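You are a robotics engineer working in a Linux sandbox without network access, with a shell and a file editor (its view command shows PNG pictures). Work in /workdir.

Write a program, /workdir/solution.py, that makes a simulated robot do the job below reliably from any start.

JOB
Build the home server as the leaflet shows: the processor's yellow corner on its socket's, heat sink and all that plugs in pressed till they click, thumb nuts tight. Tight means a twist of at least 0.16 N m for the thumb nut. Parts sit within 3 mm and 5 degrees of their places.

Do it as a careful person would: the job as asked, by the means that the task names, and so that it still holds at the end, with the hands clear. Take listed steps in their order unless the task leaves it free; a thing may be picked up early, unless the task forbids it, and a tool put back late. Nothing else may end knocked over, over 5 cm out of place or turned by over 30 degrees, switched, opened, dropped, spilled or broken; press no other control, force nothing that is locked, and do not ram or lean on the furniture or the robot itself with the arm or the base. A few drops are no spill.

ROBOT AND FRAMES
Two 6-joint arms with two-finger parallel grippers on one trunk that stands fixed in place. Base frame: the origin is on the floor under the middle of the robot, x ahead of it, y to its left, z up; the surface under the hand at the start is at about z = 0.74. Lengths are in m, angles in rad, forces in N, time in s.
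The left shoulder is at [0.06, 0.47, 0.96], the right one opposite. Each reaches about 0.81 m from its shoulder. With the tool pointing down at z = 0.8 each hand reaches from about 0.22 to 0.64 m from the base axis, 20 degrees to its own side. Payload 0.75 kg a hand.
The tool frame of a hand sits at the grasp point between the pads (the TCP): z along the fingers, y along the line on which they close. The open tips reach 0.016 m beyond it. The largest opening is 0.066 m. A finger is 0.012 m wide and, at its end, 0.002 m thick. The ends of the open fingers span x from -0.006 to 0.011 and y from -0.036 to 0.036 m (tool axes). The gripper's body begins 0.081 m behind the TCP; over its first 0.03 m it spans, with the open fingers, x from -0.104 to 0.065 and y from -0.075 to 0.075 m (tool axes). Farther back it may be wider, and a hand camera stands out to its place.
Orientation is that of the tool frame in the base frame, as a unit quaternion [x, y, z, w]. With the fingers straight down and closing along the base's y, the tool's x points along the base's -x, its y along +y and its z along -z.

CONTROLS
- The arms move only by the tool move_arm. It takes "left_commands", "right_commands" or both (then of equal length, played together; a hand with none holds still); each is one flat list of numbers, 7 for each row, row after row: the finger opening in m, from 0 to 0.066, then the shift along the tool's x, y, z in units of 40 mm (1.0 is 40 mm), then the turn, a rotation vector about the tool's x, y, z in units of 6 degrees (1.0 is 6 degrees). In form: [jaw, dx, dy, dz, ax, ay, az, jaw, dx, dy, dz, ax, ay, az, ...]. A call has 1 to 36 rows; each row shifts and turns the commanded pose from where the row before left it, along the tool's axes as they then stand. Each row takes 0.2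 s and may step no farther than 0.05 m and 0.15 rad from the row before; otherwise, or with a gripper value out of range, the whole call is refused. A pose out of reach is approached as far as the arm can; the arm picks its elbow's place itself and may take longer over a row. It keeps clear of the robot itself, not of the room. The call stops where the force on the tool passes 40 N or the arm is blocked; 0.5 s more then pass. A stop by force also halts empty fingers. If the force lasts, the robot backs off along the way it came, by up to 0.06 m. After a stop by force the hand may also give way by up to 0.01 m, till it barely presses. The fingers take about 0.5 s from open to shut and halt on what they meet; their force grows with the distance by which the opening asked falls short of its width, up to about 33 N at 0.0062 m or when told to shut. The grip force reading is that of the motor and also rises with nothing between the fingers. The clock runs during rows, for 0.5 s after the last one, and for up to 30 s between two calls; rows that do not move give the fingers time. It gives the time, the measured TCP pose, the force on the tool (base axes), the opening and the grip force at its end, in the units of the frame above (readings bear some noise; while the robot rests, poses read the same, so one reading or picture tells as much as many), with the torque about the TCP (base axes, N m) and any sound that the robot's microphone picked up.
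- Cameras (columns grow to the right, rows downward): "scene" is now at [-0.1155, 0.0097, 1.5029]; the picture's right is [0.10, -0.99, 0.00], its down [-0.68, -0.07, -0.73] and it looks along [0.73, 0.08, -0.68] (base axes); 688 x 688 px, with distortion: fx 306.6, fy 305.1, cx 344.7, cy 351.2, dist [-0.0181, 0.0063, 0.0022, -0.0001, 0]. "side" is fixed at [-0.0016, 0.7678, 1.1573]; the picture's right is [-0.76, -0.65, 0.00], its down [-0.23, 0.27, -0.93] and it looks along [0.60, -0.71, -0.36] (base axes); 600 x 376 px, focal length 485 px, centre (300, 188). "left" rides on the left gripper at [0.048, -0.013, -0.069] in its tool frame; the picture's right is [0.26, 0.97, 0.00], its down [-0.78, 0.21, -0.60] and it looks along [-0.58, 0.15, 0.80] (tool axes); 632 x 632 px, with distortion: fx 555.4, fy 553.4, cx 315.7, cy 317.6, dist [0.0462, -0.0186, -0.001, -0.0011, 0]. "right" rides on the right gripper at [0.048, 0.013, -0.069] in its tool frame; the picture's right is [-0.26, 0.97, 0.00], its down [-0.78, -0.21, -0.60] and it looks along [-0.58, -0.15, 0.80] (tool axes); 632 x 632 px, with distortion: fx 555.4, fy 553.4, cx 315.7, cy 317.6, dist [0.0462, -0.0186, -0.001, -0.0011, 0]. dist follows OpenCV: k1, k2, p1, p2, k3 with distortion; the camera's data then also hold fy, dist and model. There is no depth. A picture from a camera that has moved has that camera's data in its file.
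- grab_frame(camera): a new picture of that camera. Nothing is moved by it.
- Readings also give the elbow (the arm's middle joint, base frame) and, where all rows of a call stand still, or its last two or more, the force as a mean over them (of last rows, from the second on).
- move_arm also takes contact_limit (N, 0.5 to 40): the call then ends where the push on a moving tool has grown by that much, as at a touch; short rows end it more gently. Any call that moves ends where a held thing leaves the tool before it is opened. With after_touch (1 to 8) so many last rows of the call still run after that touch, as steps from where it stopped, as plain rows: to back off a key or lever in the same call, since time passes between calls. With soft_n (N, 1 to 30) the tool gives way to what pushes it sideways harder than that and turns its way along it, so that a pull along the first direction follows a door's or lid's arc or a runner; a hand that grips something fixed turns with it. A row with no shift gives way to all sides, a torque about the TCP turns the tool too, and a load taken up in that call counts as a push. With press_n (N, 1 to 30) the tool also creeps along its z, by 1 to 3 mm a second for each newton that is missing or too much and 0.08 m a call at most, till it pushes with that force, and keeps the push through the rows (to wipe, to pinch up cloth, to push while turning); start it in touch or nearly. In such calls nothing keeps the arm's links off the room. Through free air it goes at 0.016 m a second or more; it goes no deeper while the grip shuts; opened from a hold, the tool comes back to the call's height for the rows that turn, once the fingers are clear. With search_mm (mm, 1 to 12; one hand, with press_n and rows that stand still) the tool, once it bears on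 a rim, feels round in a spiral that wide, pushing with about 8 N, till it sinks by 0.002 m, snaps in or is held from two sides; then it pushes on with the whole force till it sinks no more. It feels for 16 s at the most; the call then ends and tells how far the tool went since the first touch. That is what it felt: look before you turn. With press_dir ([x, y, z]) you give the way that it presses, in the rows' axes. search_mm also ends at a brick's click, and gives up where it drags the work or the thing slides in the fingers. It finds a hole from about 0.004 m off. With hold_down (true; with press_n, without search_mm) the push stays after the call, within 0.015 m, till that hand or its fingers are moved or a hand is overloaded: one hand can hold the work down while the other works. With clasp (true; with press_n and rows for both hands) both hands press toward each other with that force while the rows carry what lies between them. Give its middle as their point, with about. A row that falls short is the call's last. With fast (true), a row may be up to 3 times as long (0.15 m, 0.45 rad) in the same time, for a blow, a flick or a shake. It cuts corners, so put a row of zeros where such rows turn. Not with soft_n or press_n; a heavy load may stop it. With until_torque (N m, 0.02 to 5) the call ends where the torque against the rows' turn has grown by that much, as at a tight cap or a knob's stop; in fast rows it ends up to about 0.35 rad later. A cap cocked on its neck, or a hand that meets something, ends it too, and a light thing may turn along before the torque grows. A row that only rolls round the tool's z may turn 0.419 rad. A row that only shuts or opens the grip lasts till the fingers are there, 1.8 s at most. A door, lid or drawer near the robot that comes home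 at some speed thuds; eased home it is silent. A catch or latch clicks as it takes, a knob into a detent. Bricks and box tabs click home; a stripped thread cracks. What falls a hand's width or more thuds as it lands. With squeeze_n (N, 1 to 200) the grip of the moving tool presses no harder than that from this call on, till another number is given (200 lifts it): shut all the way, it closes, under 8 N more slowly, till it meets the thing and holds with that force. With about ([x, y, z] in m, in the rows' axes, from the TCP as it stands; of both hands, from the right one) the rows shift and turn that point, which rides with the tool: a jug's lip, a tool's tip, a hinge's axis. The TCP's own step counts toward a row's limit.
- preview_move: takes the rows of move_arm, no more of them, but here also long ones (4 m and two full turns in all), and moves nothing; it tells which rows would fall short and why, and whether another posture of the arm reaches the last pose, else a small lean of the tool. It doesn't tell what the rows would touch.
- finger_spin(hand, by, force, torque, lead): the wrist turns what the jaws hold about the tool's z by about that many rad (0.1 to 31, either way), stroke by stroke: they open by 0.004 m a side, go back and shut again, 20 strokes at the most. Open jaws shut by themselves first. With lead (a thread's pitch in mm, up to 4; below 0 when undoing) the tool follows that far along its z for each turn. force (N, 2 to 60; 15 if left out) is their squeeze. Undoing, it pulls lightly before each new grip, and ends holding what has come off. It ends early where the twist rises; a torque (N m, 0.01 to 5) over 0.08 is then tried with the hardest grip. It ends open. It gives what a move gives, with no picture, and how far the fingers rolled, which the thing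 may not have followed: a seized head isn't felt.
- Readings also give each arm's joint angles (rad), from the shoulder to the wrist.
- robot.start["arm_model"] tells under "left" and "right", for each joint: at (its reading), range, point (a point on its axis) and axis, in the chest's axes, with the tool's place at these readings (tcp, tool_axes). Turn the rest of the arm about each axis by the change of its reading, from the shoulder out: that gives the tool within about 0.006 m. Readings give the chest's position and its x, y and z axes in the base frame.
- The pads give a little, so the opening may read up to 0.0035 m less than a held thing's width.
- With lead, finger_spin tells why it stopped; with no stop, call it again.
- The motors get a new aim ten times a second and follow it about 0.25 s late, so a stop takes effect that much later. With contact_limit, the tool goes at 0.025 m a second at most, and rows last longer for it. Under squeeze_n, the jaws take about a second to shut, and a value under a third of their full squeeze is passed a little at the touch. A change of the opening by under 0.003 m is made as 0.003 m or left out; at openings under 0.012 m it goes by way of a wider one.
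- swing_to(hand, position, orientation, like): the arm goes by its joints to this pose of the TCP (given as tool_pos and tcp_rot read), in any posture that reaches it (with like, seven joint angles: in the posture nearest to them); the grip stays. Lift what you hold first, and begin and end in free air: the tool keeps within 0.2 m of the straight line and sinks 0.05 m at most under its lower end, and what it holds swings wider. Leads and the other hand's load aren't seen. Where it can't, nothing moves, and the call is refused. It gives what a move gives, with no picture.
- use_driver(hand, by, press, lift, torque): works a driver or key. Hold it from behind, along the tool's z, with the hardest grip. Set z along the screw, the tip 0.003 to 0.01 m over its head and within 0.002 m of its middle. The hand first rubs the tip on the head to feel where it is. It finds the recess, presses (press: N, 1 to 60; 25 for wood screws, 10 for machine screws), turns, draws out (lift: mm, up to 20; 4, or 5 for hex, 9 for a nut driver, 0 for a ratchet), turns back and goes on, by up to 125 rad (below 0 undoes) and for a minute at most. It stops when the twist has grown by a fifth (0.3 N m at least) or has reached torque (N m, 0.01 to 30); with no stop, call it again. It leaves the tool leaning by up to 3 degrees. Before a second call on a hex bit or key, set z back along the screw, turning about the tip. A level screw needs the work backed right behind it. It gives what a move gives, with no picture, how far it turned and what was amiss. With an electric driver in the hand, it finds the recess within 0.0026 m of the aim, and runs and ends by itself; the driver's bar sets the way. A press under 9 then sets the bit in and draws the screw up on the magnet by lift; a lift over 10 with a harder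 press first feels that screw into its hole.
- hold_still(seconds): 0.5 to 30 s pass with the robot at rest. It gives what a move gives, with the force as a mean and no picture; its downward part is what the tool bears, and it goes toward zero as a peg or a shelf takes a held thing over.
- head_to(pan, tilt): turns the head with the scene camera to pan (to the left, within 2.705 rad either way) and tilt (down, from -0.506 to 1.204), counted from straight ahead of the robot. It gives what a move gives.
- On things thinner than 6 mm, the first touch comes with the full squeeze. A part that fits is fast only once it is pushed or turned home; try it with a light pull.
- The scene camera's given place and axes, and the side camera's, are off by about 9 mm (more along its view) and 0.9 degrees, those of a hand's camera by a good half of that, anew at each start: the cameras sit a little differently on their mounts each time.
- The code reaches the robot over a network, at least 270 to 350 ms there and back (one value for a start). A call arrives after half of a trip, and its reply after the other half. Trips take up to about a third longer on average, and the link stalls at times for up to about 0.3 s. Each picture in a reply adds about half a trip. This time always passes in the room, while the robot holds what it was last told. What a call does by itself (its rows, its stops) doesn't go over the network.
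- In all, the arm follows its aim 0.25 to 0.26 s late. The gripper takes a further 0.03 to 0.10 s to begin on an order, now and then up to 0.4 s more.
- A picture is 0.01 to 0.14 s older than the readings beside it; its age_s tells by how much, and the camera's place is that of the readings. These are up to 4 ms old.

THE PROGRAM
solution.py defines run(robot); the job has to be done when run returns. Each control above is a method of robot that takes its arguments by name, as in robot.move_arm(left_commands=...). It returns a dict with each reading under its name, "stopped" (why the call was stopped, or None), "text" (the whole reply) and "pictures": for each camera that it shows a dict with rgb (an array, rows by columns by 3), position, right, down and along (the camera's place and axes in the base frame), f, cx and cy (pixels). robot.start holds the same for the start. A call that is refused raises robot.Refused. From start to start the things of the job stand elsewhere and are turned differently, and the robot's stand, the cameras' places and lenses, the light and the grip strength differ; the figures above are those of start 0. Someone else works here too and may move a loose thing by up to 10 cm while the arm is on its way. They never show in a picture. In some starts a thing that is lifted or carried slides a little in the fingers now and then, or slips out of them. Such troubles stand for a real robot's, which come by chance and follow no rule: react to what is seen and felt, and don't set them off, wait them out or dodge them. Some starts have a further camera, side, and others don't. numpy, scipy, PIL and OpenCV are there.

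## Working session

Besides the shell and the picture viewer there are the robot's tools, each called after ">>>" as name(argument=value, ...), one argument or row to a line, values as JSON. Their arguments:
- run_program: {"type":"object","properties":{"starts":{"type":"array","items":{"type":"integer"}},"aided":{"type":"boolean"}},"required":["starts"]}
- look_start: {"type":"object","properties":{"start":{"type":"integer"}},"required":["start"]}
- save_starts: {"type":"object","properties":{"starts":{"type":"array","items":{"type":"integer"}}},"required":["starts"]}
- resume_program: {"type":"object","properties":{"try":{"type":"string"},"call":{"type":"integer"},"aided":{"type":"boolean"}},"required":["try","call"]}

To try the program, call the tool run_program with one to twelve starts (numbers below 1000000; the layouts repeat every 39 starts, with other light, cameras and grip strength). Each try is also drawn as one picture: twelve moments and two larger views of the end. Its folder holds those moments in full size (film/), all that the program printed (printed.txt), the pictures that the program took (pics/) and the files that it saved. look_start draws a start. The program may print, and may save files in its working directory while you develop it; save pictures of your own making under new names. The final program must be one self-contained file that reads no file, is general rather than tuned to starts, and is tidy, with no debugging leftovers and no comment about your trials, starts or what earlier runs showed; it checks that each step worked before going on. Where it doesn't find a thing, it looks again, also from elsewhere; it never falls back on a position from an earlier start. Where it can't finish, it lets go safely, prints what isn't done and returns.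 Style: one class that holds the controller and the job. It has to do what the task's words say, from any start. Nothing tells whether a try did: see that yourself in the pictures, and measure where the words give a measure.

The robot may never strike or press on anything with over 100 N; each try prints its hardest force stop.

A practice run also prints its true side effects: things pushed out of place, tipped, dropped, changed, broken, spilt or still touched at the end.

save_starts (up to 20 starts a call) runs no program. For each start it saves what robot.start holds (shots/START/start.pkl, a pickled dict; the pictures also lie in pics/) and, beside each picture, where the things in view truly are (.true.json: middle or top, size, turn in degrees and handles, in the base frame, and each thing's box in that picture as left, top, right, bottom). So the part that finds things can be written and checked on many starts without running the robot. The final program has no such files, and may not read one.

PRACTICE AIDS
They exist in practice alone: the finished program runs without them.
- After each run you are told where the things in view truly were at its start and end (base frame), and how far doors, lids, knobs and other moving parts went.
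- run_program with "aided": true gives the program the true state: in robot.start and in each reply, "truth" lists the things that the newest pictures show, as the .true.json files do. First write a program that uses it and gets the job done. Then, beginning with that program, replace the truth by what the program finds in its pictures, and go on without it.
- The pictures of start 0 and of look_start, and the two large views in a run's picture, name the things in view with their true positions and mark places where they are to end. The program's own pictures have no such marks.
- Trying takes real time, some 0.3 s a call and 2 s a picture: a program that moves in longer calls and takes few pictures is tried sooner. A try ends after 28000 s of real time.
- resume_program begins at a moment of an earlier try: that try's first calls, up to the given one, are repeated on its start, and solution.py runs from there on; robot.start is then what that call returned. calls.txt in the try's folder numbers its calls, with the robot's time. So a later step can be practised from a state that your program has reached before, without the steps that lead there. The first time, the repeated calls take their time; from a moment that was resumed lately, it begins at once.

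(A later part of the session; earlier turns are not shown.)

>>> run_program(
  starts=[156,157,158,159,160,161,163,164,165,171,174,183],
)

```text
start 156: the program ran to its end; ended at 1801 s after 781 calls; force stops 0; side effects: none; picture: runs/040_start156/film.png
truly, at the start (base frame, m): server chassis middle [0.502, 0.087, 0.81], turned -87.0 degrees; processor middle [0.5, 0.27, 0.758], turned -90.0 degrees; spacer tube middle [0.597, -0.11, 0.803], turned -93.0 degrees; spacer tube middle [0.594, -0.17, 0.803], turned -93.0 degrees; spacer tube middle [0.591, -0.23, 0.803], turned -93.0 degrees; spacer tube middle [0.589, -0.29, 0.803], turned -93.0 degrees; clear cover middle [0.445, -0.193, 0.771], turned -93.0 degrees; heat sink middle [0.4, 0.425, 0.759], turned -90.0 degrees; memory module middle [0.5, 0.45, 0.762], turned -90.0 degrees; memory module middle [0.5, 0.41, 0.762], turned -90.0 degrees; boot stick middle [0.595, 0.27, 0.765], turned -90.0 degrees; network card middle [0.5, 0.37, 0.775], turned -90.0 degrees; controller card middle [0.5, 0.33, 0.777], turned -90.0 degrees; red drive middle [0.595, 0.37, 0.797], turned -90.0 degrees; yellow drive middle [0.595, 0.45, 0.797], turned -90.0 degrees; blue drive middle [0.595, 0.33, 0.797], turned -90.0 degrees
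truly, at the end (base frame, m): server chassis middle [0.395, 0.009, 0.81], turned -91.0 degrees; processor middle [0.357, 0.062, 0.763], turned -91.0 degrees; spacer tube middle [0.48, 0.109, 0.807], turned -1.0 degrees; spacer tube middle [0.475, -0.095, 0.807], turned -118.0 degrees; spacer tube middle [0.316, 0.113, 0.807], turned 73.0 degrees; spacer tube middle [0.311, -0.091, 0.807], turned -19.0 degrees; clear cover middle [0.395, 0.008, 0.879], turned -92.0 degrees; heat sink middle [0.357, 0.062, 0.781], turned -91.0 degrees; memory module middle [0.355, 0.002, 0.774], turned -91.0 degrees; memory module middle [0.354, -0.025, 0.774], turned -91.0 degrees; boot stick middle [0.438, 0.084, 0.777], turned -91.0 degrees; network card middle [0.354, -0.054, 0.787], turned -91.0 degrees; controller card middle [0.435, -0.064, 0.789], turned -92.0 degrees; red drive middle [0.438, 0.053, 0.81], turned -91.0 degrees; yellow drive middle [0.437, 0.025, 0.81], turned -92.0 degrees; blue drive middle [0.436, -0.003, 0.81], turned -92.0 degrees
   !heard 678 thud
Trouble: the far right thumb nut is not on its post
[696 t1548 r1623] REGROUP far right thumb nut
   !call 698 move_arm stopped in row 2 (right hand): the held thing left the tool; the commanded pose is now the measured one
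Trouble: the far right thumb nut is not to be found
[712 t1594 r1663] REGROUP far right thumb nut
Trouble: the far right thumb nut is not to be found
[725 t1638 r1703] REGROUP far right thumb nut
Trouble: the far right thumb nut is not to be found
[738 t1676 r1737] REGROUP far right thumb nut
Trouble: the far right thumb nut is not to be found
[752 t1716 r1770] REGROUP far right thumb nut
Trouble: the far right thumb nut is not to be found
[765 t1753 r1802] REGROUP far right thumb nut
Trouble: the far right thumb nut is not to be found
Stopped: the far right thumb nut could not be fitted. Not done: far right thumb nut, near right thumb nut, near left thumb nut, far left thumb nut.
[781 t1801 r1841] end {'move_arm': 918, 'grab_frame': 242} cpu 301

start 157: the program ran to its end; ended at 2383 s after 1039 calls; force stops 0; side effects: none; picture: runs/040_start157/film.png
truly, at the start (base frame, m): server chassis middle [0.458, -0.068, 0.81], turned -90.0 degrees; processor middle [0.444, 0.131, 0.758], turned -92.0 degrees; spacer tube middle [0.542, -0.27, 0.803], turned -90.0 degrees; spacer tube middle [0.542, -0.33, 0.803], turned -90.0 degrees; spacer tube middle [0.542, -0.39, 0.803], turned -90.0 degrees; spacer tube middle [0.542, -0.45, 0.803], turned -90.0 degrees; clear cover middle [0.394, -0.359, 0.771], turned -90.0 degrees; heat sink middle [0.351, 0.29, 0.759], turned -92.0 degrees; memory module middle [0.452, 0.311, 0.762], turned -92.0 degrees; memory module middle [0.45, 0.271, 0.762], turned -92.0 degrees; boot stick middle [0.539, 0.127, 0.765], turned -92.0 degrees; network card middle [0.449, 0.231, 0.775], turned -92.0 degrees; controller card middle [0.447, 0.191, 0.777], turned -92.0 degrees; red drive middle [0.544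, 0.227, 0.797], turned -92.0 degrees; yellow drive middle [0.547, 0.307, 0.797], turned -92.0 degrees; blue drive middle [0.542, 0.187, 0.797], turned -92.0 degrees
truly, at the end (base frame, m): server chassis middle [0.358, -0.082, 0.81], turned -86.0 degrees; processor middle [0.314, -0.032, 0.763], turned -86.0 degrees; spacer tube middle [0.433, 0.025, 0.807], turned -1.0 degrees; spacer tube middle [0.446, -0.178, 0.807], turned -103.0 degrees; spacer tube middle [0.269, 0.014, 0.807], turned 92.0 degrees; spacer tube middle [0.283, -0.19, 0.807], turned 2.0 degrees; clear cover middle [0.358, -0.083, 0.879], turned -86.0 degrees; heat sink middle [0.314, -0.033, 0.781], turned -86.0 degrees; memory module middle [0.318, -0.093, 0.774], turned -86.0 degrees; memory module middle [0.321, -0.119, 0.774], turned -86.0 degrees; boot stick middle [0.394, -0.003, 0.777], turned -86.0 degrees; network card middle [0.322, -0.148, 0.787], turned -86.0 degrees; controller card middle [0.403, -0.151, 0.789], turned -86.0 degrees; red drive middle [0.396, -0.034, 0.81], turned -86.0 degrees; yellow drive middle [0.398, -0.062, 0.81], turned -86.0 degrees; blue drive middle [0.4, -0.09, 0.81], turned -86.0 degrees
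   !heard 367 pop
   !call 973 move_arm stopped in row 5 (right hand): the arm was blocked; the commanded pose is now the measured one
The server is built.
[1039 t2383 r2425] end {'move_arm': 1537, 'grab_frame': 241} cpu 276

start 158: the program ran to its end; ended at 2193 s after 955 calls; force stops 0; side effects: none; picture: runs/040_start158/film.png
truly, at the start (base frame, m): server chassis middle [0.475, 0.04, 0.81], turned -90.0 degrees; processor middle [0.5, 0.22, 0.758], turned -90.0 degrees; spacer tube middle [0.593, -0.151, 0.803], turned -92.0 degrees; spacer tube middle [0.591, -0.211, 0.803], turned -92.0 degrees; spacer tube middle [0.589, -0.271, 0.803], turned -92.0 degrees; spacer tube middle [0.587, -0.331, 0.803], turned -92.0 degrees; clear cover middle [0.411, -0.28, 0.771], turned -79.0 degrees; heat sink middle [0.4, 0.375, 0.759], turned -90.0 degrees; memory module middle [0.5, 0.4, 0.762], turned -90.0 degrees; memory module middle [0.5, 0.36, 0.762], turned -90.0 degrees; boot stick middle [0.595, 0.22, 0.765], turned -90.0 degrees; network card middle [0.5, 0.32, 0.775], turned -90.0 degrees; controller card middle [0.5, 0.28, 0.777], turned -90.0 degrees; red drive middle [0.595, 0.32, 0.797], turned -90.0 degrees; yellow drive middle [0.595, 0.4, 0.797], turned -90.0 degrees; blue drive middle [0.595, 0.28, 0.797], turned -90.0 degrees
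truly, at the end (base frame, m): server chassis middle [0.39, 0.025, 0.81], turned -97.0 degrees; processor middle [0.356, 0.081, 0.763], turned -96.0 degrees; spacer tube middle [0.483, 0.117, 0.807], turned -2.0 degrees; spacer tube middle [0.46, -0.086, 0.807], turned -70.0 degrees; spacer tube middle [0.32, 0.136, 0.807], turned 11.0 degrees; spacer tube middle [0.296, -0.067, 0.807], turned -28.0 degrees; clear cover middle [0.391, 0.026, 0.879], turned 84.0 degrees; heat sink middle [0.356, 0.081, 0.781], turned -97.0 degrees; memory module middle [0.35, 0.022, 0.774], turned -97.0 degrees; memory module middle [0.347, -0.005, 0.774], turned -97.0 degrees; boot stick middle [0.439, 0.096, 0.777], turned -96.0 degrees; network card middle [0.344, -0.034, 0.788], turned -97.0 degrees; controller card middle [0.422, -0.051, 0.789], turned -97.0 degrees; red drive middle [0.436, 0.065, 0.81], turned -96.0 degrees; yellow drive middle [0.433, 0.037, 0.81], turned -97.0 degrees; blue drive middle [0.43, 0.01, 0.81], turned -96.0 degrees
[35 t120 r317] HUNT 12 clear cover True [-31.5 -43.8  -0.3   0.0  -0.3  12.6]
The server is built.
[955 t2192 r2296] end {'move_arm': 1427, 'grab_frame': 223} cpu 250

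start 159: the program ran to its end; ended at 2292 s after 1007 calls; force stops 0; side effects: none; picture: runs/040_start159/film.png
truly, at the start (base frame, m): server chassis middle [0.501, 0.028, 0.81], turned -93.0 degrees; processor middle [0.488, 0.231, 0.758], turned -88.0 degrees; spacer tube middle [0.596, -0.161, 0.803], turned -90.0 degrees; spacer tube middle [0.596, -0.221, 0.803], turned -90.0 degrees; spacer tube middle [0.596, -0.281, 0.803], turned -90.0 degrees; spacer tube middle [0.596, -0.341, 0.803], turned -90.0 degrees; clear cover middle [0.42, -0.328, 0.771], turned 76.0 degrees; heat sink middle [0.384, 0.383, 0.759], turned -88.0 degrees; memory module middle [0.483, 0.411, 0.762], turned -88.0 degrees; memory module middle [0.484, 0.371, 0.762], turned -88.0 degrees; boot stick middle [0.583, 0.233, 0.765], turned -88.0 degrees; network card middle [0.485, 0.331, 0.775], turned -88.0 degrees; controller card middle [0.486, 0.291, 0.777], turned -88.0 degrees; red drive middle [0.58, 0.333, 0.797], turned -88.0 degrees; yellow drive middle [0.578, 0.413, 0.797], turned -88.0 degrees; blue drive middle [0.581, 0.293, 0.797], turned -88.0 degrees
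truly, at the end (base frame, m): server chassis middle [0.396, 0.004, 0.81], turned -87.0 degrees; processor middle [0.353, 0.054, 0.763], turned -87.0 degrees; spacer tube middle [0.473, 0.109, 0.807], turned -59.0 degrees; spacer tube middle [0.483, -0.095, 0.807], turned -103.0 degrees; spacer tube middle [0.309, 0.101, 0.807], turned -44.0 degrees; spacer tube middle [0.319, -0.102, 0.807], turned -104.0 degrees; clear cover middle [0.395, 0.003, 0.879], turned -87.0 degrees; heat sink middle [0.353, 0.054, 0.781], turned -87.0 degrees; memory module middle [0.356, -0.006, 0.774], turned -87.0 degrees; memory module middle [0.358, -0.033, 0.774], turned -87.0 degrees; boot stick middle [0.433, 0.081, 0.777], turned -87.0 degrees; network card middle [0.359, -0.062, 0.787], turned -87.0 degrees; controller card middle [0.44, -0.066, 0.789], turned -87.0 degrees; red drive middle [0.435, 0.05, 0.81], turned -87.0 degrees; yellow drive middle [0.436, 0.022, 0.81], turned -87.0 degrees; blue drive middle [0.437, -0.006, 0.81], turned -87.0 degrees
[35 t123 r331] HUNT 12 clear cover True [-27.9 -76.8  -0.4  -0.0  -0.4 -14.3]
   !call 813 move_arm stopped in row 8 (left hand): the held thing left the tool; the commanded pose is now the measured one
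Trouble: the left hand was stopped on its way
[813 t1837 r1920] REGROUP near left thumb nut
The server is built.
[1007 t2292 r2301] end {'move_arm': 1424, 'grab_frame': 242} cpu 256

start 160: the program ran to its end; ended at 258 s after 108 calls; force stops 0; side effects: none; picture: runs/040_start160/film.png
truly, at the start (base frame, m): server chassis middle [0.465, 0.086, 0.81], turned -86.0 degrees; processor middle [0.442, 0.283, 0.758], turned -87.0 degrees; spacer tube middle [0.559, -0.092, 0.803], turned -90.0 degrees; spacer tube middle [0.559, -0.152, 0.803], turned -90.0 degrees; spacer tube middle [0.559, -0.212, 0.803], turned -90.0 degrees; spacer tube middle [0.559, -0.272, 0.803], turned -90.0 degrees; clear cover middle [0.411, -0.182, 0.771], turned -90.0 degrees; heat sink middle [0.334, 0.432, 0.759], turned -87.0 degrees; memory module middle [0.432, 0.462, 0.762], turned -87.0 degrees; memory module middle [0.434, 0.422, 0.762], turned -87.0 degrees; boot stick middle [0.537, 0.288, 0.765], turned -87.0 degrees; network card middle [0.436, 0.382, 0.775], turned -87.0 degrees; controller card middle [0.439, 0.343, 0.777], turned -87.0 degrees; red drive middle [0.531, 0.388, 0.797], turned -87.0 degrees; yellow drive middle [0.527, 0.468, 0.797], turned -87.0 degrees; blue drive middle [0.534, 0.348, 0.797], turned -87.0 degrees
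truly, at the end (base frame, m): server chassis middle [0.465, 0.086, 0.81], turned -86.0 degrees; processor middle [0.442, 0.283, 0.758], turned -87.0 degrees; spacer tube middle [0.463, -0.092, 0.803], turned -93.0 degrees; spacer tube middle [0.46, -0.152, 0.803], turned -92.0 degrees; spacer tube middle [0.458, -0.212, 0.803], turned -92.0 degrees; spacer tube middle [0.455, -0.272, 0.803], turned -92.0 degrees; clear cover middle [0.311, -0.176, 0.771], turned -92.0 degrees; heat sink middle [0.334, 0.432, 0.759], turned -87.0 degrees; memory module middle [0.432, 0.462, 0.762], turned -87.0 degrees; memory module middle [0.434, 0.422, 0.762], turned -87.0 degrees; boot stick middle [0.537, 0.288, 0.765], turned -87.0 degrees; network card middle [0.436, 0.382, 0.775], turned -87.0 degrees; controller card middle [0.439, 0.343, 0.777], turned -87.0 degrees; red drive middle [0.531, 0.388, 0.797], turned -87.0 degrees; yellow drive middle [0.527, 0.468, 0.797], turned -87.0 degrees; blue drive middle [0.534, 0.348, 0.797], turned -87.0 degrees
Trouble: the cover tray cannot be taken hold of
[57 t163 r342] REGROUP processor
Trouble: the cover tray cannot be taken hold of
[65 t179 r360] REGROUP processor
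Trouble: the cover tray cannot be taken hold of
[73 t194 r376] REGROUP processor
Trouble: the cover tray cannot be taken hold of
[81 t209 r390] REGROUP processor
Trouble: the cover tray cannot be taken hold of
[89 t224 r402] REGROUP processor
Trouble: the cover tray cannot be taken hold of
[97 t238 r417] REGROUP processor
Trouble: the cover tray cannot be taken hold of
Stopped: the processor could not be fitted. Not done: processor, heat sink, first memory module, second memory module, controller card, network card, boot stick, grey drive, blue drive, yellow drive, red drive, far left spacer tube, near left spacer tube, far right spacer tube, near right spacer tube, clear cover, far right thumb nut, near right thumb nut, near left thumb nut, far left thumb nut.
[108 t258 r435] end {'move_arm': 84, 'grab_frame': 37} cpu 72

start 161: the program ran to its end; ended at 2337 s after 1041 calls; force stops 0; side effects: none; picture: runs/040_start161/film.png
truly, at the start (base frame, m): server chassis middle [0.483, 0.033, 0.81], turned -84.0 degrees; processor middle [0.488, 0.226, 0.758], turned -91.0 degrees; spacer tube middle [0.58, -0.156, 0.803], turned -88.0 degrees; spacer tube middle [0.582, -0.216, 0.803], turned -88.0 degrees; spacer tube middle [0.585, -0.276, 0.803], turned -88.0 degrees; spacer tube middle [0.587, -0.336, 0.803], turned -88.0 degrees; clear cover middle [0.448, -0.274, 0.771], turned -97.0 degrees; heat sink middle [0.389, 0.382, 0.759], turned -91.0 degrees; memory module middle [0.489, 0.406, 0.762], turned -91.0 degrees; memory module middle [0.489, 0.366, 0.762], turned -91.0 degrees; boot stick middle [0.583, 0.225, 0.765], turned -91.0 degrees; network card middle [0.488, 0.326, 0.775], turned -91.0 degrees; controller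 card middle [0.488, 0.286, 0.777], turned -91.0 degrees; red drive middle [0.583, 0.325, 0.797], turned -91.0 degrees; yellow drive middle [0.584, 0.405, 0.797], turned -91.0 degrees; blue drive middle [0.583, 0.285, 0.797], turned -91.0 degrees
truly, at the end (base frame, m): server chassis middle [0.393, 0.016, 0.81], turned -94.0 degrees; processor middle [0.357, 0.071, 0.763], turned -94.0 degrees; spacer tube middle [0.483, 0.111, 0.807], turned -49.0 degrees; spacer tube middle [0.467, -0.092, 0.807], turned -79.0 degrees; spacer tube middle [0.32, 0.124, 0.807], turned -3.0 degrees; spacer tube middle [0.304, -0.079, 0.807], turned -20.0 degrees; clear cover middle [0.394, 0.015, 0.879], turned -94.0 degrees; heat sink middle [0.357, 0.071, 0.781], turned -94.0 degrees; memory module middle [0.353, 0.011, 0.774], turned -94.0 degrees; memory module middle [0.35, -0.016, 0.774], turned -94.0 degrees; boot stick middle [0.44, 0.088, 0.777], turned -94.0 degrees; network card middle [0.349, -0.045, 0.787], turned -94.0 degrees; controller card middle [0.428, -0.059, 0.789], turned -94.0 degrees; red drive middle [0.437, 0.057, 0.81], turned -94.0 degrees; yellow drive middle [0.435, 0.029, 0.81], turned -94.0 degrees; blue drive middle [0.433, 0.002, 0.81], turned -94.0 degrees
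The server is built.
[1041 t2337 r2337] end {'move_arm': 1462, 'grab_frame': 246} cpu 250

start 163: the program ran to its end; ended at 2290 s after 980 calls; force stops 0; side effects: none; picture: runs/040_start163/film.png
truly, at the start (base frame, m): server chassis middle [0.443, 0.079, 0.81], turned -78.0 degrees; processor middle [0.429, 0.278, 0.758], turned -91.0 degrees; spacer tube middle [0.551, -0.117, 0.803], turned -88.0 degrees; spacer tube middle [0.553, -0.177, 0.803], turned -88.0 degrees; spacer tube middle [0.554, -0.237, 0.803], turned -88.0 degrees; spacer tube middle [0.556, -0.297, 0.803], turned -88.0 degrees; clear cover middle [0.405, -0.211, 0.771], turned -88.0 degrees; heat sink middle [0.331, 0.435, 0.759], turned -91.0 degrees; memory module middle [0.431, 0.458, 0.762], turned -91.0 degrees; memory module middle [0.431, 0.418, 0.762], turned -91.0 degrees; boot stick middle [0.524, 0.277, 0.765], turned -91.0 degrees; network card middle [0.43, 0.378, 0.775], turned -91.0 degrees; controller card middle [0.429, 0.338, 0.777], turned -91.0 degrees; red drive middle [0.525, 0.377, 0.797], turned -91.0 degrees; yellow drive middle [0.526, 0.457, 0.797], turned -91.0 degrees; blue drive middle [0.524, 0.337, 0.797], turned -91.0 degrees
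truly, at the end (base frame, m): server chassis middle [0.369, 0.04, 0.81], turned -90.0 degrees; processor middle [0.329, 0.092, 0.763], turned -91.0 degrees; spacer tube middle [0.452, 0.141, 0.807], turned -14.0 degrees; spacer tube middle [0.451, -0.063, 0.807], turned -25.0 degrees; spacer tube middle [0.288, 0.142, 0.807], turned 1.0 degrees; spacer tube middle [0.287, -0.061, 0.807], turned -18.0 degrees; clear cover middle [0.368, 0.039, 0.879], turned -90.0 degrees; heat sink middle [0.329, 0.092, 0.781], turned -91.0 degrees; memory module middle [0.329, 0.032, 0.774], turned -90.0 degrees; memory module middle [0.329, 0.005, 0.774], turned -90.0 degrees; boot stick middle [0.41, 0.116, 0.777], turned -90.0 degrees; network card middle [0.328, -0.024, 0.787], turned -90.0 degrees; controller card middle [0.409, -0.032, 0.789], turned -90.0 degrees; red drive middle [0.41, 0.085, 0.81], turned -90.0 degrees; yellow drive middle [0.41, 0.057, 0.81], turned -91.0 degrees; blue drive middle [0.41, 0.029, 0.81], turned -90.0 degrees
The server is built.
[980 t2290 r2354] end {'move_arm': 1484, 'grab_frame': 239} cpu 258

start 164: the program ran to its end; ended at 2205 s after 926 calls; force stops 0; side effects: none; picture: runs/040_start164/film.png
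truly, at the start (base frame, m): server chassis middle [0.435, 0.032, 0.81], turned -85.0 degrees; processor middle [0.502, 0.23, 0.758], turned -85.0 degrees; spacer tube middle [0.593, -0.152, 0.803], turned -89.0 degrees; spacer tube middle [0.595, -0.212, 0.803], turned -89.0 degrees; spacer tube middle [0.596, -0.272, 0.803], turned -89.0 degrees; spacer tube middle [0.598, -0.332, 0.803], turned -89.0 degrees; clear cover middle [0.447, -0.246, 0.771], turned -89.0 degrees; heat sink middle [0.387, 0.375, 0.759], turned -85.0 degrees; memory module middle [0.484, 0.409, 0.762], turned -85.0 degrees; memory module middle [0.488, 0.37, 0.762], turned -85.0 degrees; boot stick middle [0.596, 0.239, 0.765], turned -85.0 degrees; network card middle [0.492, 0.33, 0.775], turned -85.0 degrees; controller card middle [0.496, 0.29, 0.777], turned -85.0 degrees; red drive middle [0.587, 0.339, 0.797], turned -85.0 degrees; yellow drive middle [0.579, 0.418, 0.797], turned -85.0 degrees; blue drive middle [0.59, 0.299, 0.797], turned -85.0 degrees
truly, at the end (base frame, m): server chassis middle [0.391, 0.014, 0.81], turned -91.0 degrees; processor middle [0.351, 0.066, 0.763], turned -91.0 degrees; spacer tube middle [0.474, 0.115, 0.807], turned -15.0 degrees; spacer tube middle [0.472, -0.089, 0.807], turned -74.0 degrees; spacer tube middle [0.31, 0.116, 0.807], turned -106.0 degrees; spacer tube middle [0.309, -0.088, 0.807], turned -18.0 degrees; clear cover middle [0.392, 0.014, 0.879], turned -90.0 degrees; heat sink middle [0.352, 0.066, 0.781], turned -91.0 degrees; memory module middle [0.351, 0.006, 0.774], turned -91.0 degrees; memory module middle [0.351, -0.021, 0.774], turned -91.0 degrees; boot stick middle [0.433, 0.089, 0.777], turned -91.0 degrees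; network card middle [0.351, -0.05, 0.787], turned -91.0 degrees; controller card middle [0.431, -0.059, 0.789], turned -90.0 degrees; red drive middle [0.433, 0.058, 0.81], turned -90.0 degrees; yellow drive middle [0.432, 0.03, 0.81], turned -90.0 degrees; blue drive middle [0.432, 0.002, 0.81], turned -91.0 degrees
The server is built.
[926 t2205 r2281] end {'move_arm': 1427, 'grab_frame': 230} cpu 251

start 165: the program ran to its end; ended at 2457 s after 1112 calls; force stops 0; side effects: none; picture: runs/040_start165/film.png
truly, at the start (base frame, m): server chassis middle [0.503, 0.076, 0.81], turned -95.0 degrees; processor middle [0.499, 0.281, 0.758], turned -87.0 degrees; spacer tube middle [0.579, -0.106, 0.803], turned -86.0 degrees; spacer tube middle [0.584, -0.166, 0.803], turned -86.0 degrees; spacer tube middle [0.588, -0.225, 0.803], turned -86.0 degrees; spacer tube middle [0.593, -0.285, 0.803], turned -86.0 degrees; clear cover middle [0.429, -0.227, 0.771], turned -178.0 degrees; heat sink middle [0.392, 0.431, 0.759], turned -87.0 degrees; memory module middle [0.491, 0.461, 0.762], turned -87.0 degrees; memory module middle [0.493, 0.421, 0.762], turned -87.0 degrees; boot stick middle [0.594, 0.286, 0.765], turned -87.0 degrees; network card middle [0.495, 0.381, 0.775], turned -87.0 degrees; controller card middle [0.497, 0.341, 0.777], turned -87.0 degrees; red drive middle [0.589, 0.386, 0.797], turned -87.0 degrees; yellow drive middle [0.586, 0.466, 0.797], turned -87.0 degrees; blue drive middle [0.591, 0.346, 0.797], turned -87.0 degrees
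truly, at the end (base frame, m): server chassis middle [0.396, 0.063, 0.81], turned -84.0 degrees; processor middle [0.351, 0.11, 0.763], turned -84.0 degrees; spacer tube middle [0.467, 0.173, 0.807], turned -32.0 degrees; spacer tube middle [0.489, -0.03, 0.807], turned -65.0 degrees; spacer tube middle [0.303, 0.156, 0.807], turned 80.0 degrees; spacer tube middle [0.325, -0.047, 0.807], turned -12.0 degrees; clear cover middle [0.396, 0.063, 0.879], turned -84.0 degrees; heat sink middle [0.351, 0.11, 0.781], turned -83.0 degrees; memory module middle [0.357, 0.051, 0.774], turned -84.0 degrees; memory module middle [0.36, 0.024, 0.774], turned -84.0 degrees; boot stick middle [0.429, 0.143, 0.777], turned -83.0 degrees; network card middle [0.363, -0.005, 0.787], turned -84.0 degrees; controller card middle [0.444, -0.004, 0.789], turned -84.0 degrees; red drive middle [0.432, 0.112, 0.81], turned -83.0 degrees; yellow drive middle [0.435, 0.084, 0.81], turned -84.0 degrees; blue drive middle [0.438, 0.056, 0.81], turned -84.0 degrees
[35 t121 r320] HUNT 12 clear cover True [ -9.7 -20.7   0.3   0.0  -0.2 -91.7]
   !call 1020 move_arm stopped in row 4 (left hand): the arm was blocked; the commanded pose is now the measured one
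   !call 1049 move_arm stopped in row 3 (left hand): the arm was blocked; the commanded pose is now the measured one
   !call 1080 move_arm stopped in row 3 (left hand): the arm was blocked; the commanded pose is now the measured one
The server is built.
[1112 t2456 r2497] end {'move_arm': 1590, 'grab_frame': 244} cpu 272

start 171: the program ran to its end; ended at 2806 s after 1233 calls; force stops 0; side effects: none; picture: runs/040_start171/film.png
truly, at the start (base frame, m): server chassis middle [0.534, -0.127, 0.81], turned 10.0 degrees; processor middle [0.533, 0.075, 0.758], turned -92.0 degrees; spacer tube middle [0.643, -0.306, 0.803], turned -89.0 degrees; spacer tube middle [0.645, -0.366, 0.803], turned -89.0 degrees; spacer tube middle [0.646, -0.426, 0.803], turned -89.0 degrees; spacer tube middle [0.648, -0.486, 0.803], turned -89.0 degrees; clear cover middle [0.498, -0.399, 0.771], turned -89.0 degrees; heat sink middle [0.439, 0.233, 0.759], turned -92.0 degrees; memory module middle [0.539, 0.255, 0.762], turned -92.0 degrees; memory module middle [0.538, 0.215, 0.762], turned -92.0 degrees; boot stick middle [0.628, 0.072, 0.765], turned -92.0 degrees; network card middle [0.537, 0.175, 0.775], turned -92.0 degrees; controller card middle [0.535, 0.135, 0.777], turned -92.0 degrees; red drive middle [0.632, 0.172, 0.797], turned -92.0 degrees; yellow drive middle [0.634, 0.252, 0.797], turned -92.0 degrees; blue drive middle [0.63, 0.132, 0.797], turned -92.0 degrees
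truly, at the end (base frame, m): server chassis middle [0.448, -0.119, 0.81], turned -90.0 degrees; processor middle [0.408, -0.067, 0.763], turned -90.0 degrees; spacer tube middle [0.53, -0.017, 0.807], turned -44.0 degrees; spacer tube middle [0.53, -0.221, 0.807], turned -90.0 degrees; spacer tube middle [0.366, -0.018, 0.807], turned 1.0 degrees; spacer tube middle [0.366, -0.221, 0.807], turned -90.0 degrees; clear cover middle [0.449, -0.12, 0.879], turned -90.0 degrees; heat sink middle [0.408, -0.067, 0.781], turned -90.0 degrees; memory module middle [0.408, -0.127, 0.774], turned -90.0 degrees; memory module middle [0.408, -0.154, 0.774], turned -90.0 degrees; boot stick middle [0.489, -0.043, 0.778], turned -89.0 degrees; network card middle [0.408, -0.183, 0.787], turned -89.0 degrees; controller card middle [0.489, -0.191, 0.789], turned -90.0 degrees; red drive middle [0.489, -0.074, 0.81], turned -90.0 degrees; yellow drive middle [0.489, -0.102, 0.81], turned -90.0 degrees; blue drive middle [0.489, -0.13, 0.81], turned -90.0 degrees
Trouble: the fingers do not get round the parts tray
[1188 t2721 r2645] REGROUP None
The server is built.
[1233 t2806 r2693] end {'move_arm': 1744, 'grab_frame': 270} cpu 296

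start 174: the program ran to its end; ended at 2228 s after 1039 calls; force stops 0; side effects: none; picture: runs/040_start174/film.png
truly, at the start (base frame, m): server chassis middle [0.522, 0.076, 0.81], turned -95.0 degrees; processor middle [0.549, 0.282, 0.758], turned -88.0 degrees; spacer tube middle [0.625, -0.107, 0.803], turned -90.0 degrees; spacer tube middle [0.625, -0.167, 0.803], turned -90.0 degrees; spacer tube middle [0.625, -0.227, 0.803], turned -90.0 degrees; spacer tube middle [0.624, -0.287, 0.803], turned -90.0 degrees; clear cover middle [0.477, -0.196, 0.771], turned -90.0 degrees; heat sink middle [0.444, 0.434, 0.759], turned -88.0 degrees; memory module middle [0.543, 0.462, 0.762], turned -88.0 degrees; memory module middle [0.544, 0.422, 0.762], turned -88.0 degrees; boot stick middle [0.644, 0.286, 0.765], turned -88.0 degrees; network card middle [0.546, 0.382, 0.775], turned -88.0 degrees; controller card middle [0.547, 0.342, 0.777], turned -88.0 degrees; red drive middle [0.641, 0.386, 0.797], turned -88.0 degrees; yellow drive middle [0.638, 0.466, 0.797], turned -88.0 degrees; blue drive middle [0.642, 0.346, 0.797], turned -88.0 degrees
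truly, at the end (base frame, m): server chassis middle [0.443, 0.078, 0.81], turned -89.0 degrees; processor middle [0.403, 0.129, 0.763], turned -89.0 degrees; spacer tube middle [0.523, 0.181, 0.807], turned -11.0 degrees; spacer tube middle [0.527, -0.023, 0.807], turned -111.0 degrees; spacer tube middle [0.359, 0.178, 0.807], turned -2.0 degrees; spacer tube middle [0.363, -0.026, 0.807], turned -106.0 degrees; clear cover middle [0.444, 0.078, 0.88], turned -89.0 degrees; heat sink middle [0.402, 0.129, 0.781], turned -89.0 degrees; memory module middle [0.403, 0.069, 0.774], turned -89.0 degrees; memory module middle [0.404, 0.042, 0.774], turned -89.0 degrees; boot stick middle [0.483, 0.154, 0.777], turned -89.0 degrees; network card middle [0.404, 0.013, 0.787], turned -89.0 degrees; controller card middle [0.485, 0.006, 0.789], turned -89.0 degrees; red drive middle [0.483, 0.123, 0.81], turned -89.0 degrees; yellow drive middle [0.484, 0.095, 0.81], turned -89.0 degrees; blue drive middle [0.484, 0.067, 0.81], turned -89.0 degrees
   !call 505 move_arm stopped in row 6 (right hand): the held thing left the tool; the commanded pose is now the measured one
Trouble: the right hand was stopped on its way
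[505 t1045 r1185] REGROUP far left spacer tube
The server is built.
[1039 t2228 r2216] end {'move_arm': 1389, 'grab_frame': 243} cpu 236

start 183: the program ran to its end; ended at 3052 s after 1366 calls; force stops 0; side effects: none; picture: runs/040_start183/film.png
truly, at the start (base frame, m): server chassis middle [0.481, -0.119, 0.81], turned 15.0 degrees; processor middle [0.54, 0.073, 0.758], turned -91.0 degrees; spacer tube middle [0.625, -0.316, 0.803], turned -88.0 degrees; spacer tube middle [0.627, -0.376, 0.803], turned -88.0 degrees; spacer tube middle [0.629, -0.436, 0.803], turned -88.0 degrees; spacer tube middle [0.631, -0.496, 0.803], turned -88.0 degrees; clear cover middle [0.46, -0.436, 0.771], turned -176.0 degrees; heat sink middle [0.443, 0.23, 0.759], turned -91.0 degrees; memory module middle [0.543, 0.253, 0.762], turned -91.0 degrees; memory module middle [0.543, 0.213, 0.762], turned -91.0 degrees; boot stick middle [0.635, 0.072, 0.765], turned -91.0 degrees; network card middle [0.542, 0.173, 0.775], turned -91.0 degrees; controller card middle [0.541, 0.133, 0.777], turned -91.0 degrees; red drive middle [0.637, 0.172, 0.797], turned -91.0 degrees; yellow drive middle [0.638, 0.252, 0.797], turned -91.0 degrees; blue drive middle [0.636, 0.132, 0.797], turned -91.0 degrees
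truly, at the end (base frame, m): server chassis middle [0.446, -0.126, 0.81], turned -88.0 degrees; processor middle [0.404, -0.075, 0.763], turned -88.0 degrees; spacer tube middle [0.523, -0.02, 0.807], turned -1.0 degrees; spacer tube middle [0.531, -0.225, 0.807], turned -72.0 degrees; spacer tube middle [0.36, -0.027, 0.807], turned -26.0 degrees; spacer tube middle [0.368, -0.231, 0.807], turned 76.0 degrees; clear cover middle [0.445, -0.126, 0.879], turned -88.0 degrees; heat sink middle [0.404, -0.075, 0.781], turned -88.0 degrees; memory module middle [0.406, -0.135, 0.774], turned -88.0 degrees; memory module middle [0.407, -0.162, 0.774], turned -88.0 degrees; boot stick middle [0.483, -0.048, 0.777], turned -88.0 degrees; network card middle [0.408, -0.191, 0.787], turned -88.0 degrees; controller card middle [0.489, -0.196, 0.789], turned -88.0 degrees; red drive middle [0.485, -0.079, 0.81], turned -87.0 degrees; yellow drive middle [0.486, -0.107, 0.81], turned -88.0 degrees; blue drive middle [0.487, -0.135, 0.81], turned -88.0 degrees
[35 t118 r290] HUNT 12 clear cover True [-20.7 -24.4   0.2  -0.2  -0.1  91.6]
Trouble: the far right spacer tube does not go in
[787 t1651 r1666] REGROUP far right spacer tube
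Trouble: the fingers do not get round the parts tray
[1266 t2836 r2660] REGROUP None
Trouble: the fingers do not get round the parts tray
[1287 t2883 r2685] REGROUP None
Trouble: the fingers do not get round the parts tray
[1308 t2931 r2711] REGROUP None
Trouble: the fingers do not get round the parts tray
[1329 t2978 r2737] REGROUP None
The server is built.
[1366 t3051 r2775] end {'move_arm': 1820, 'grab_frame': 285} cpu 316
```

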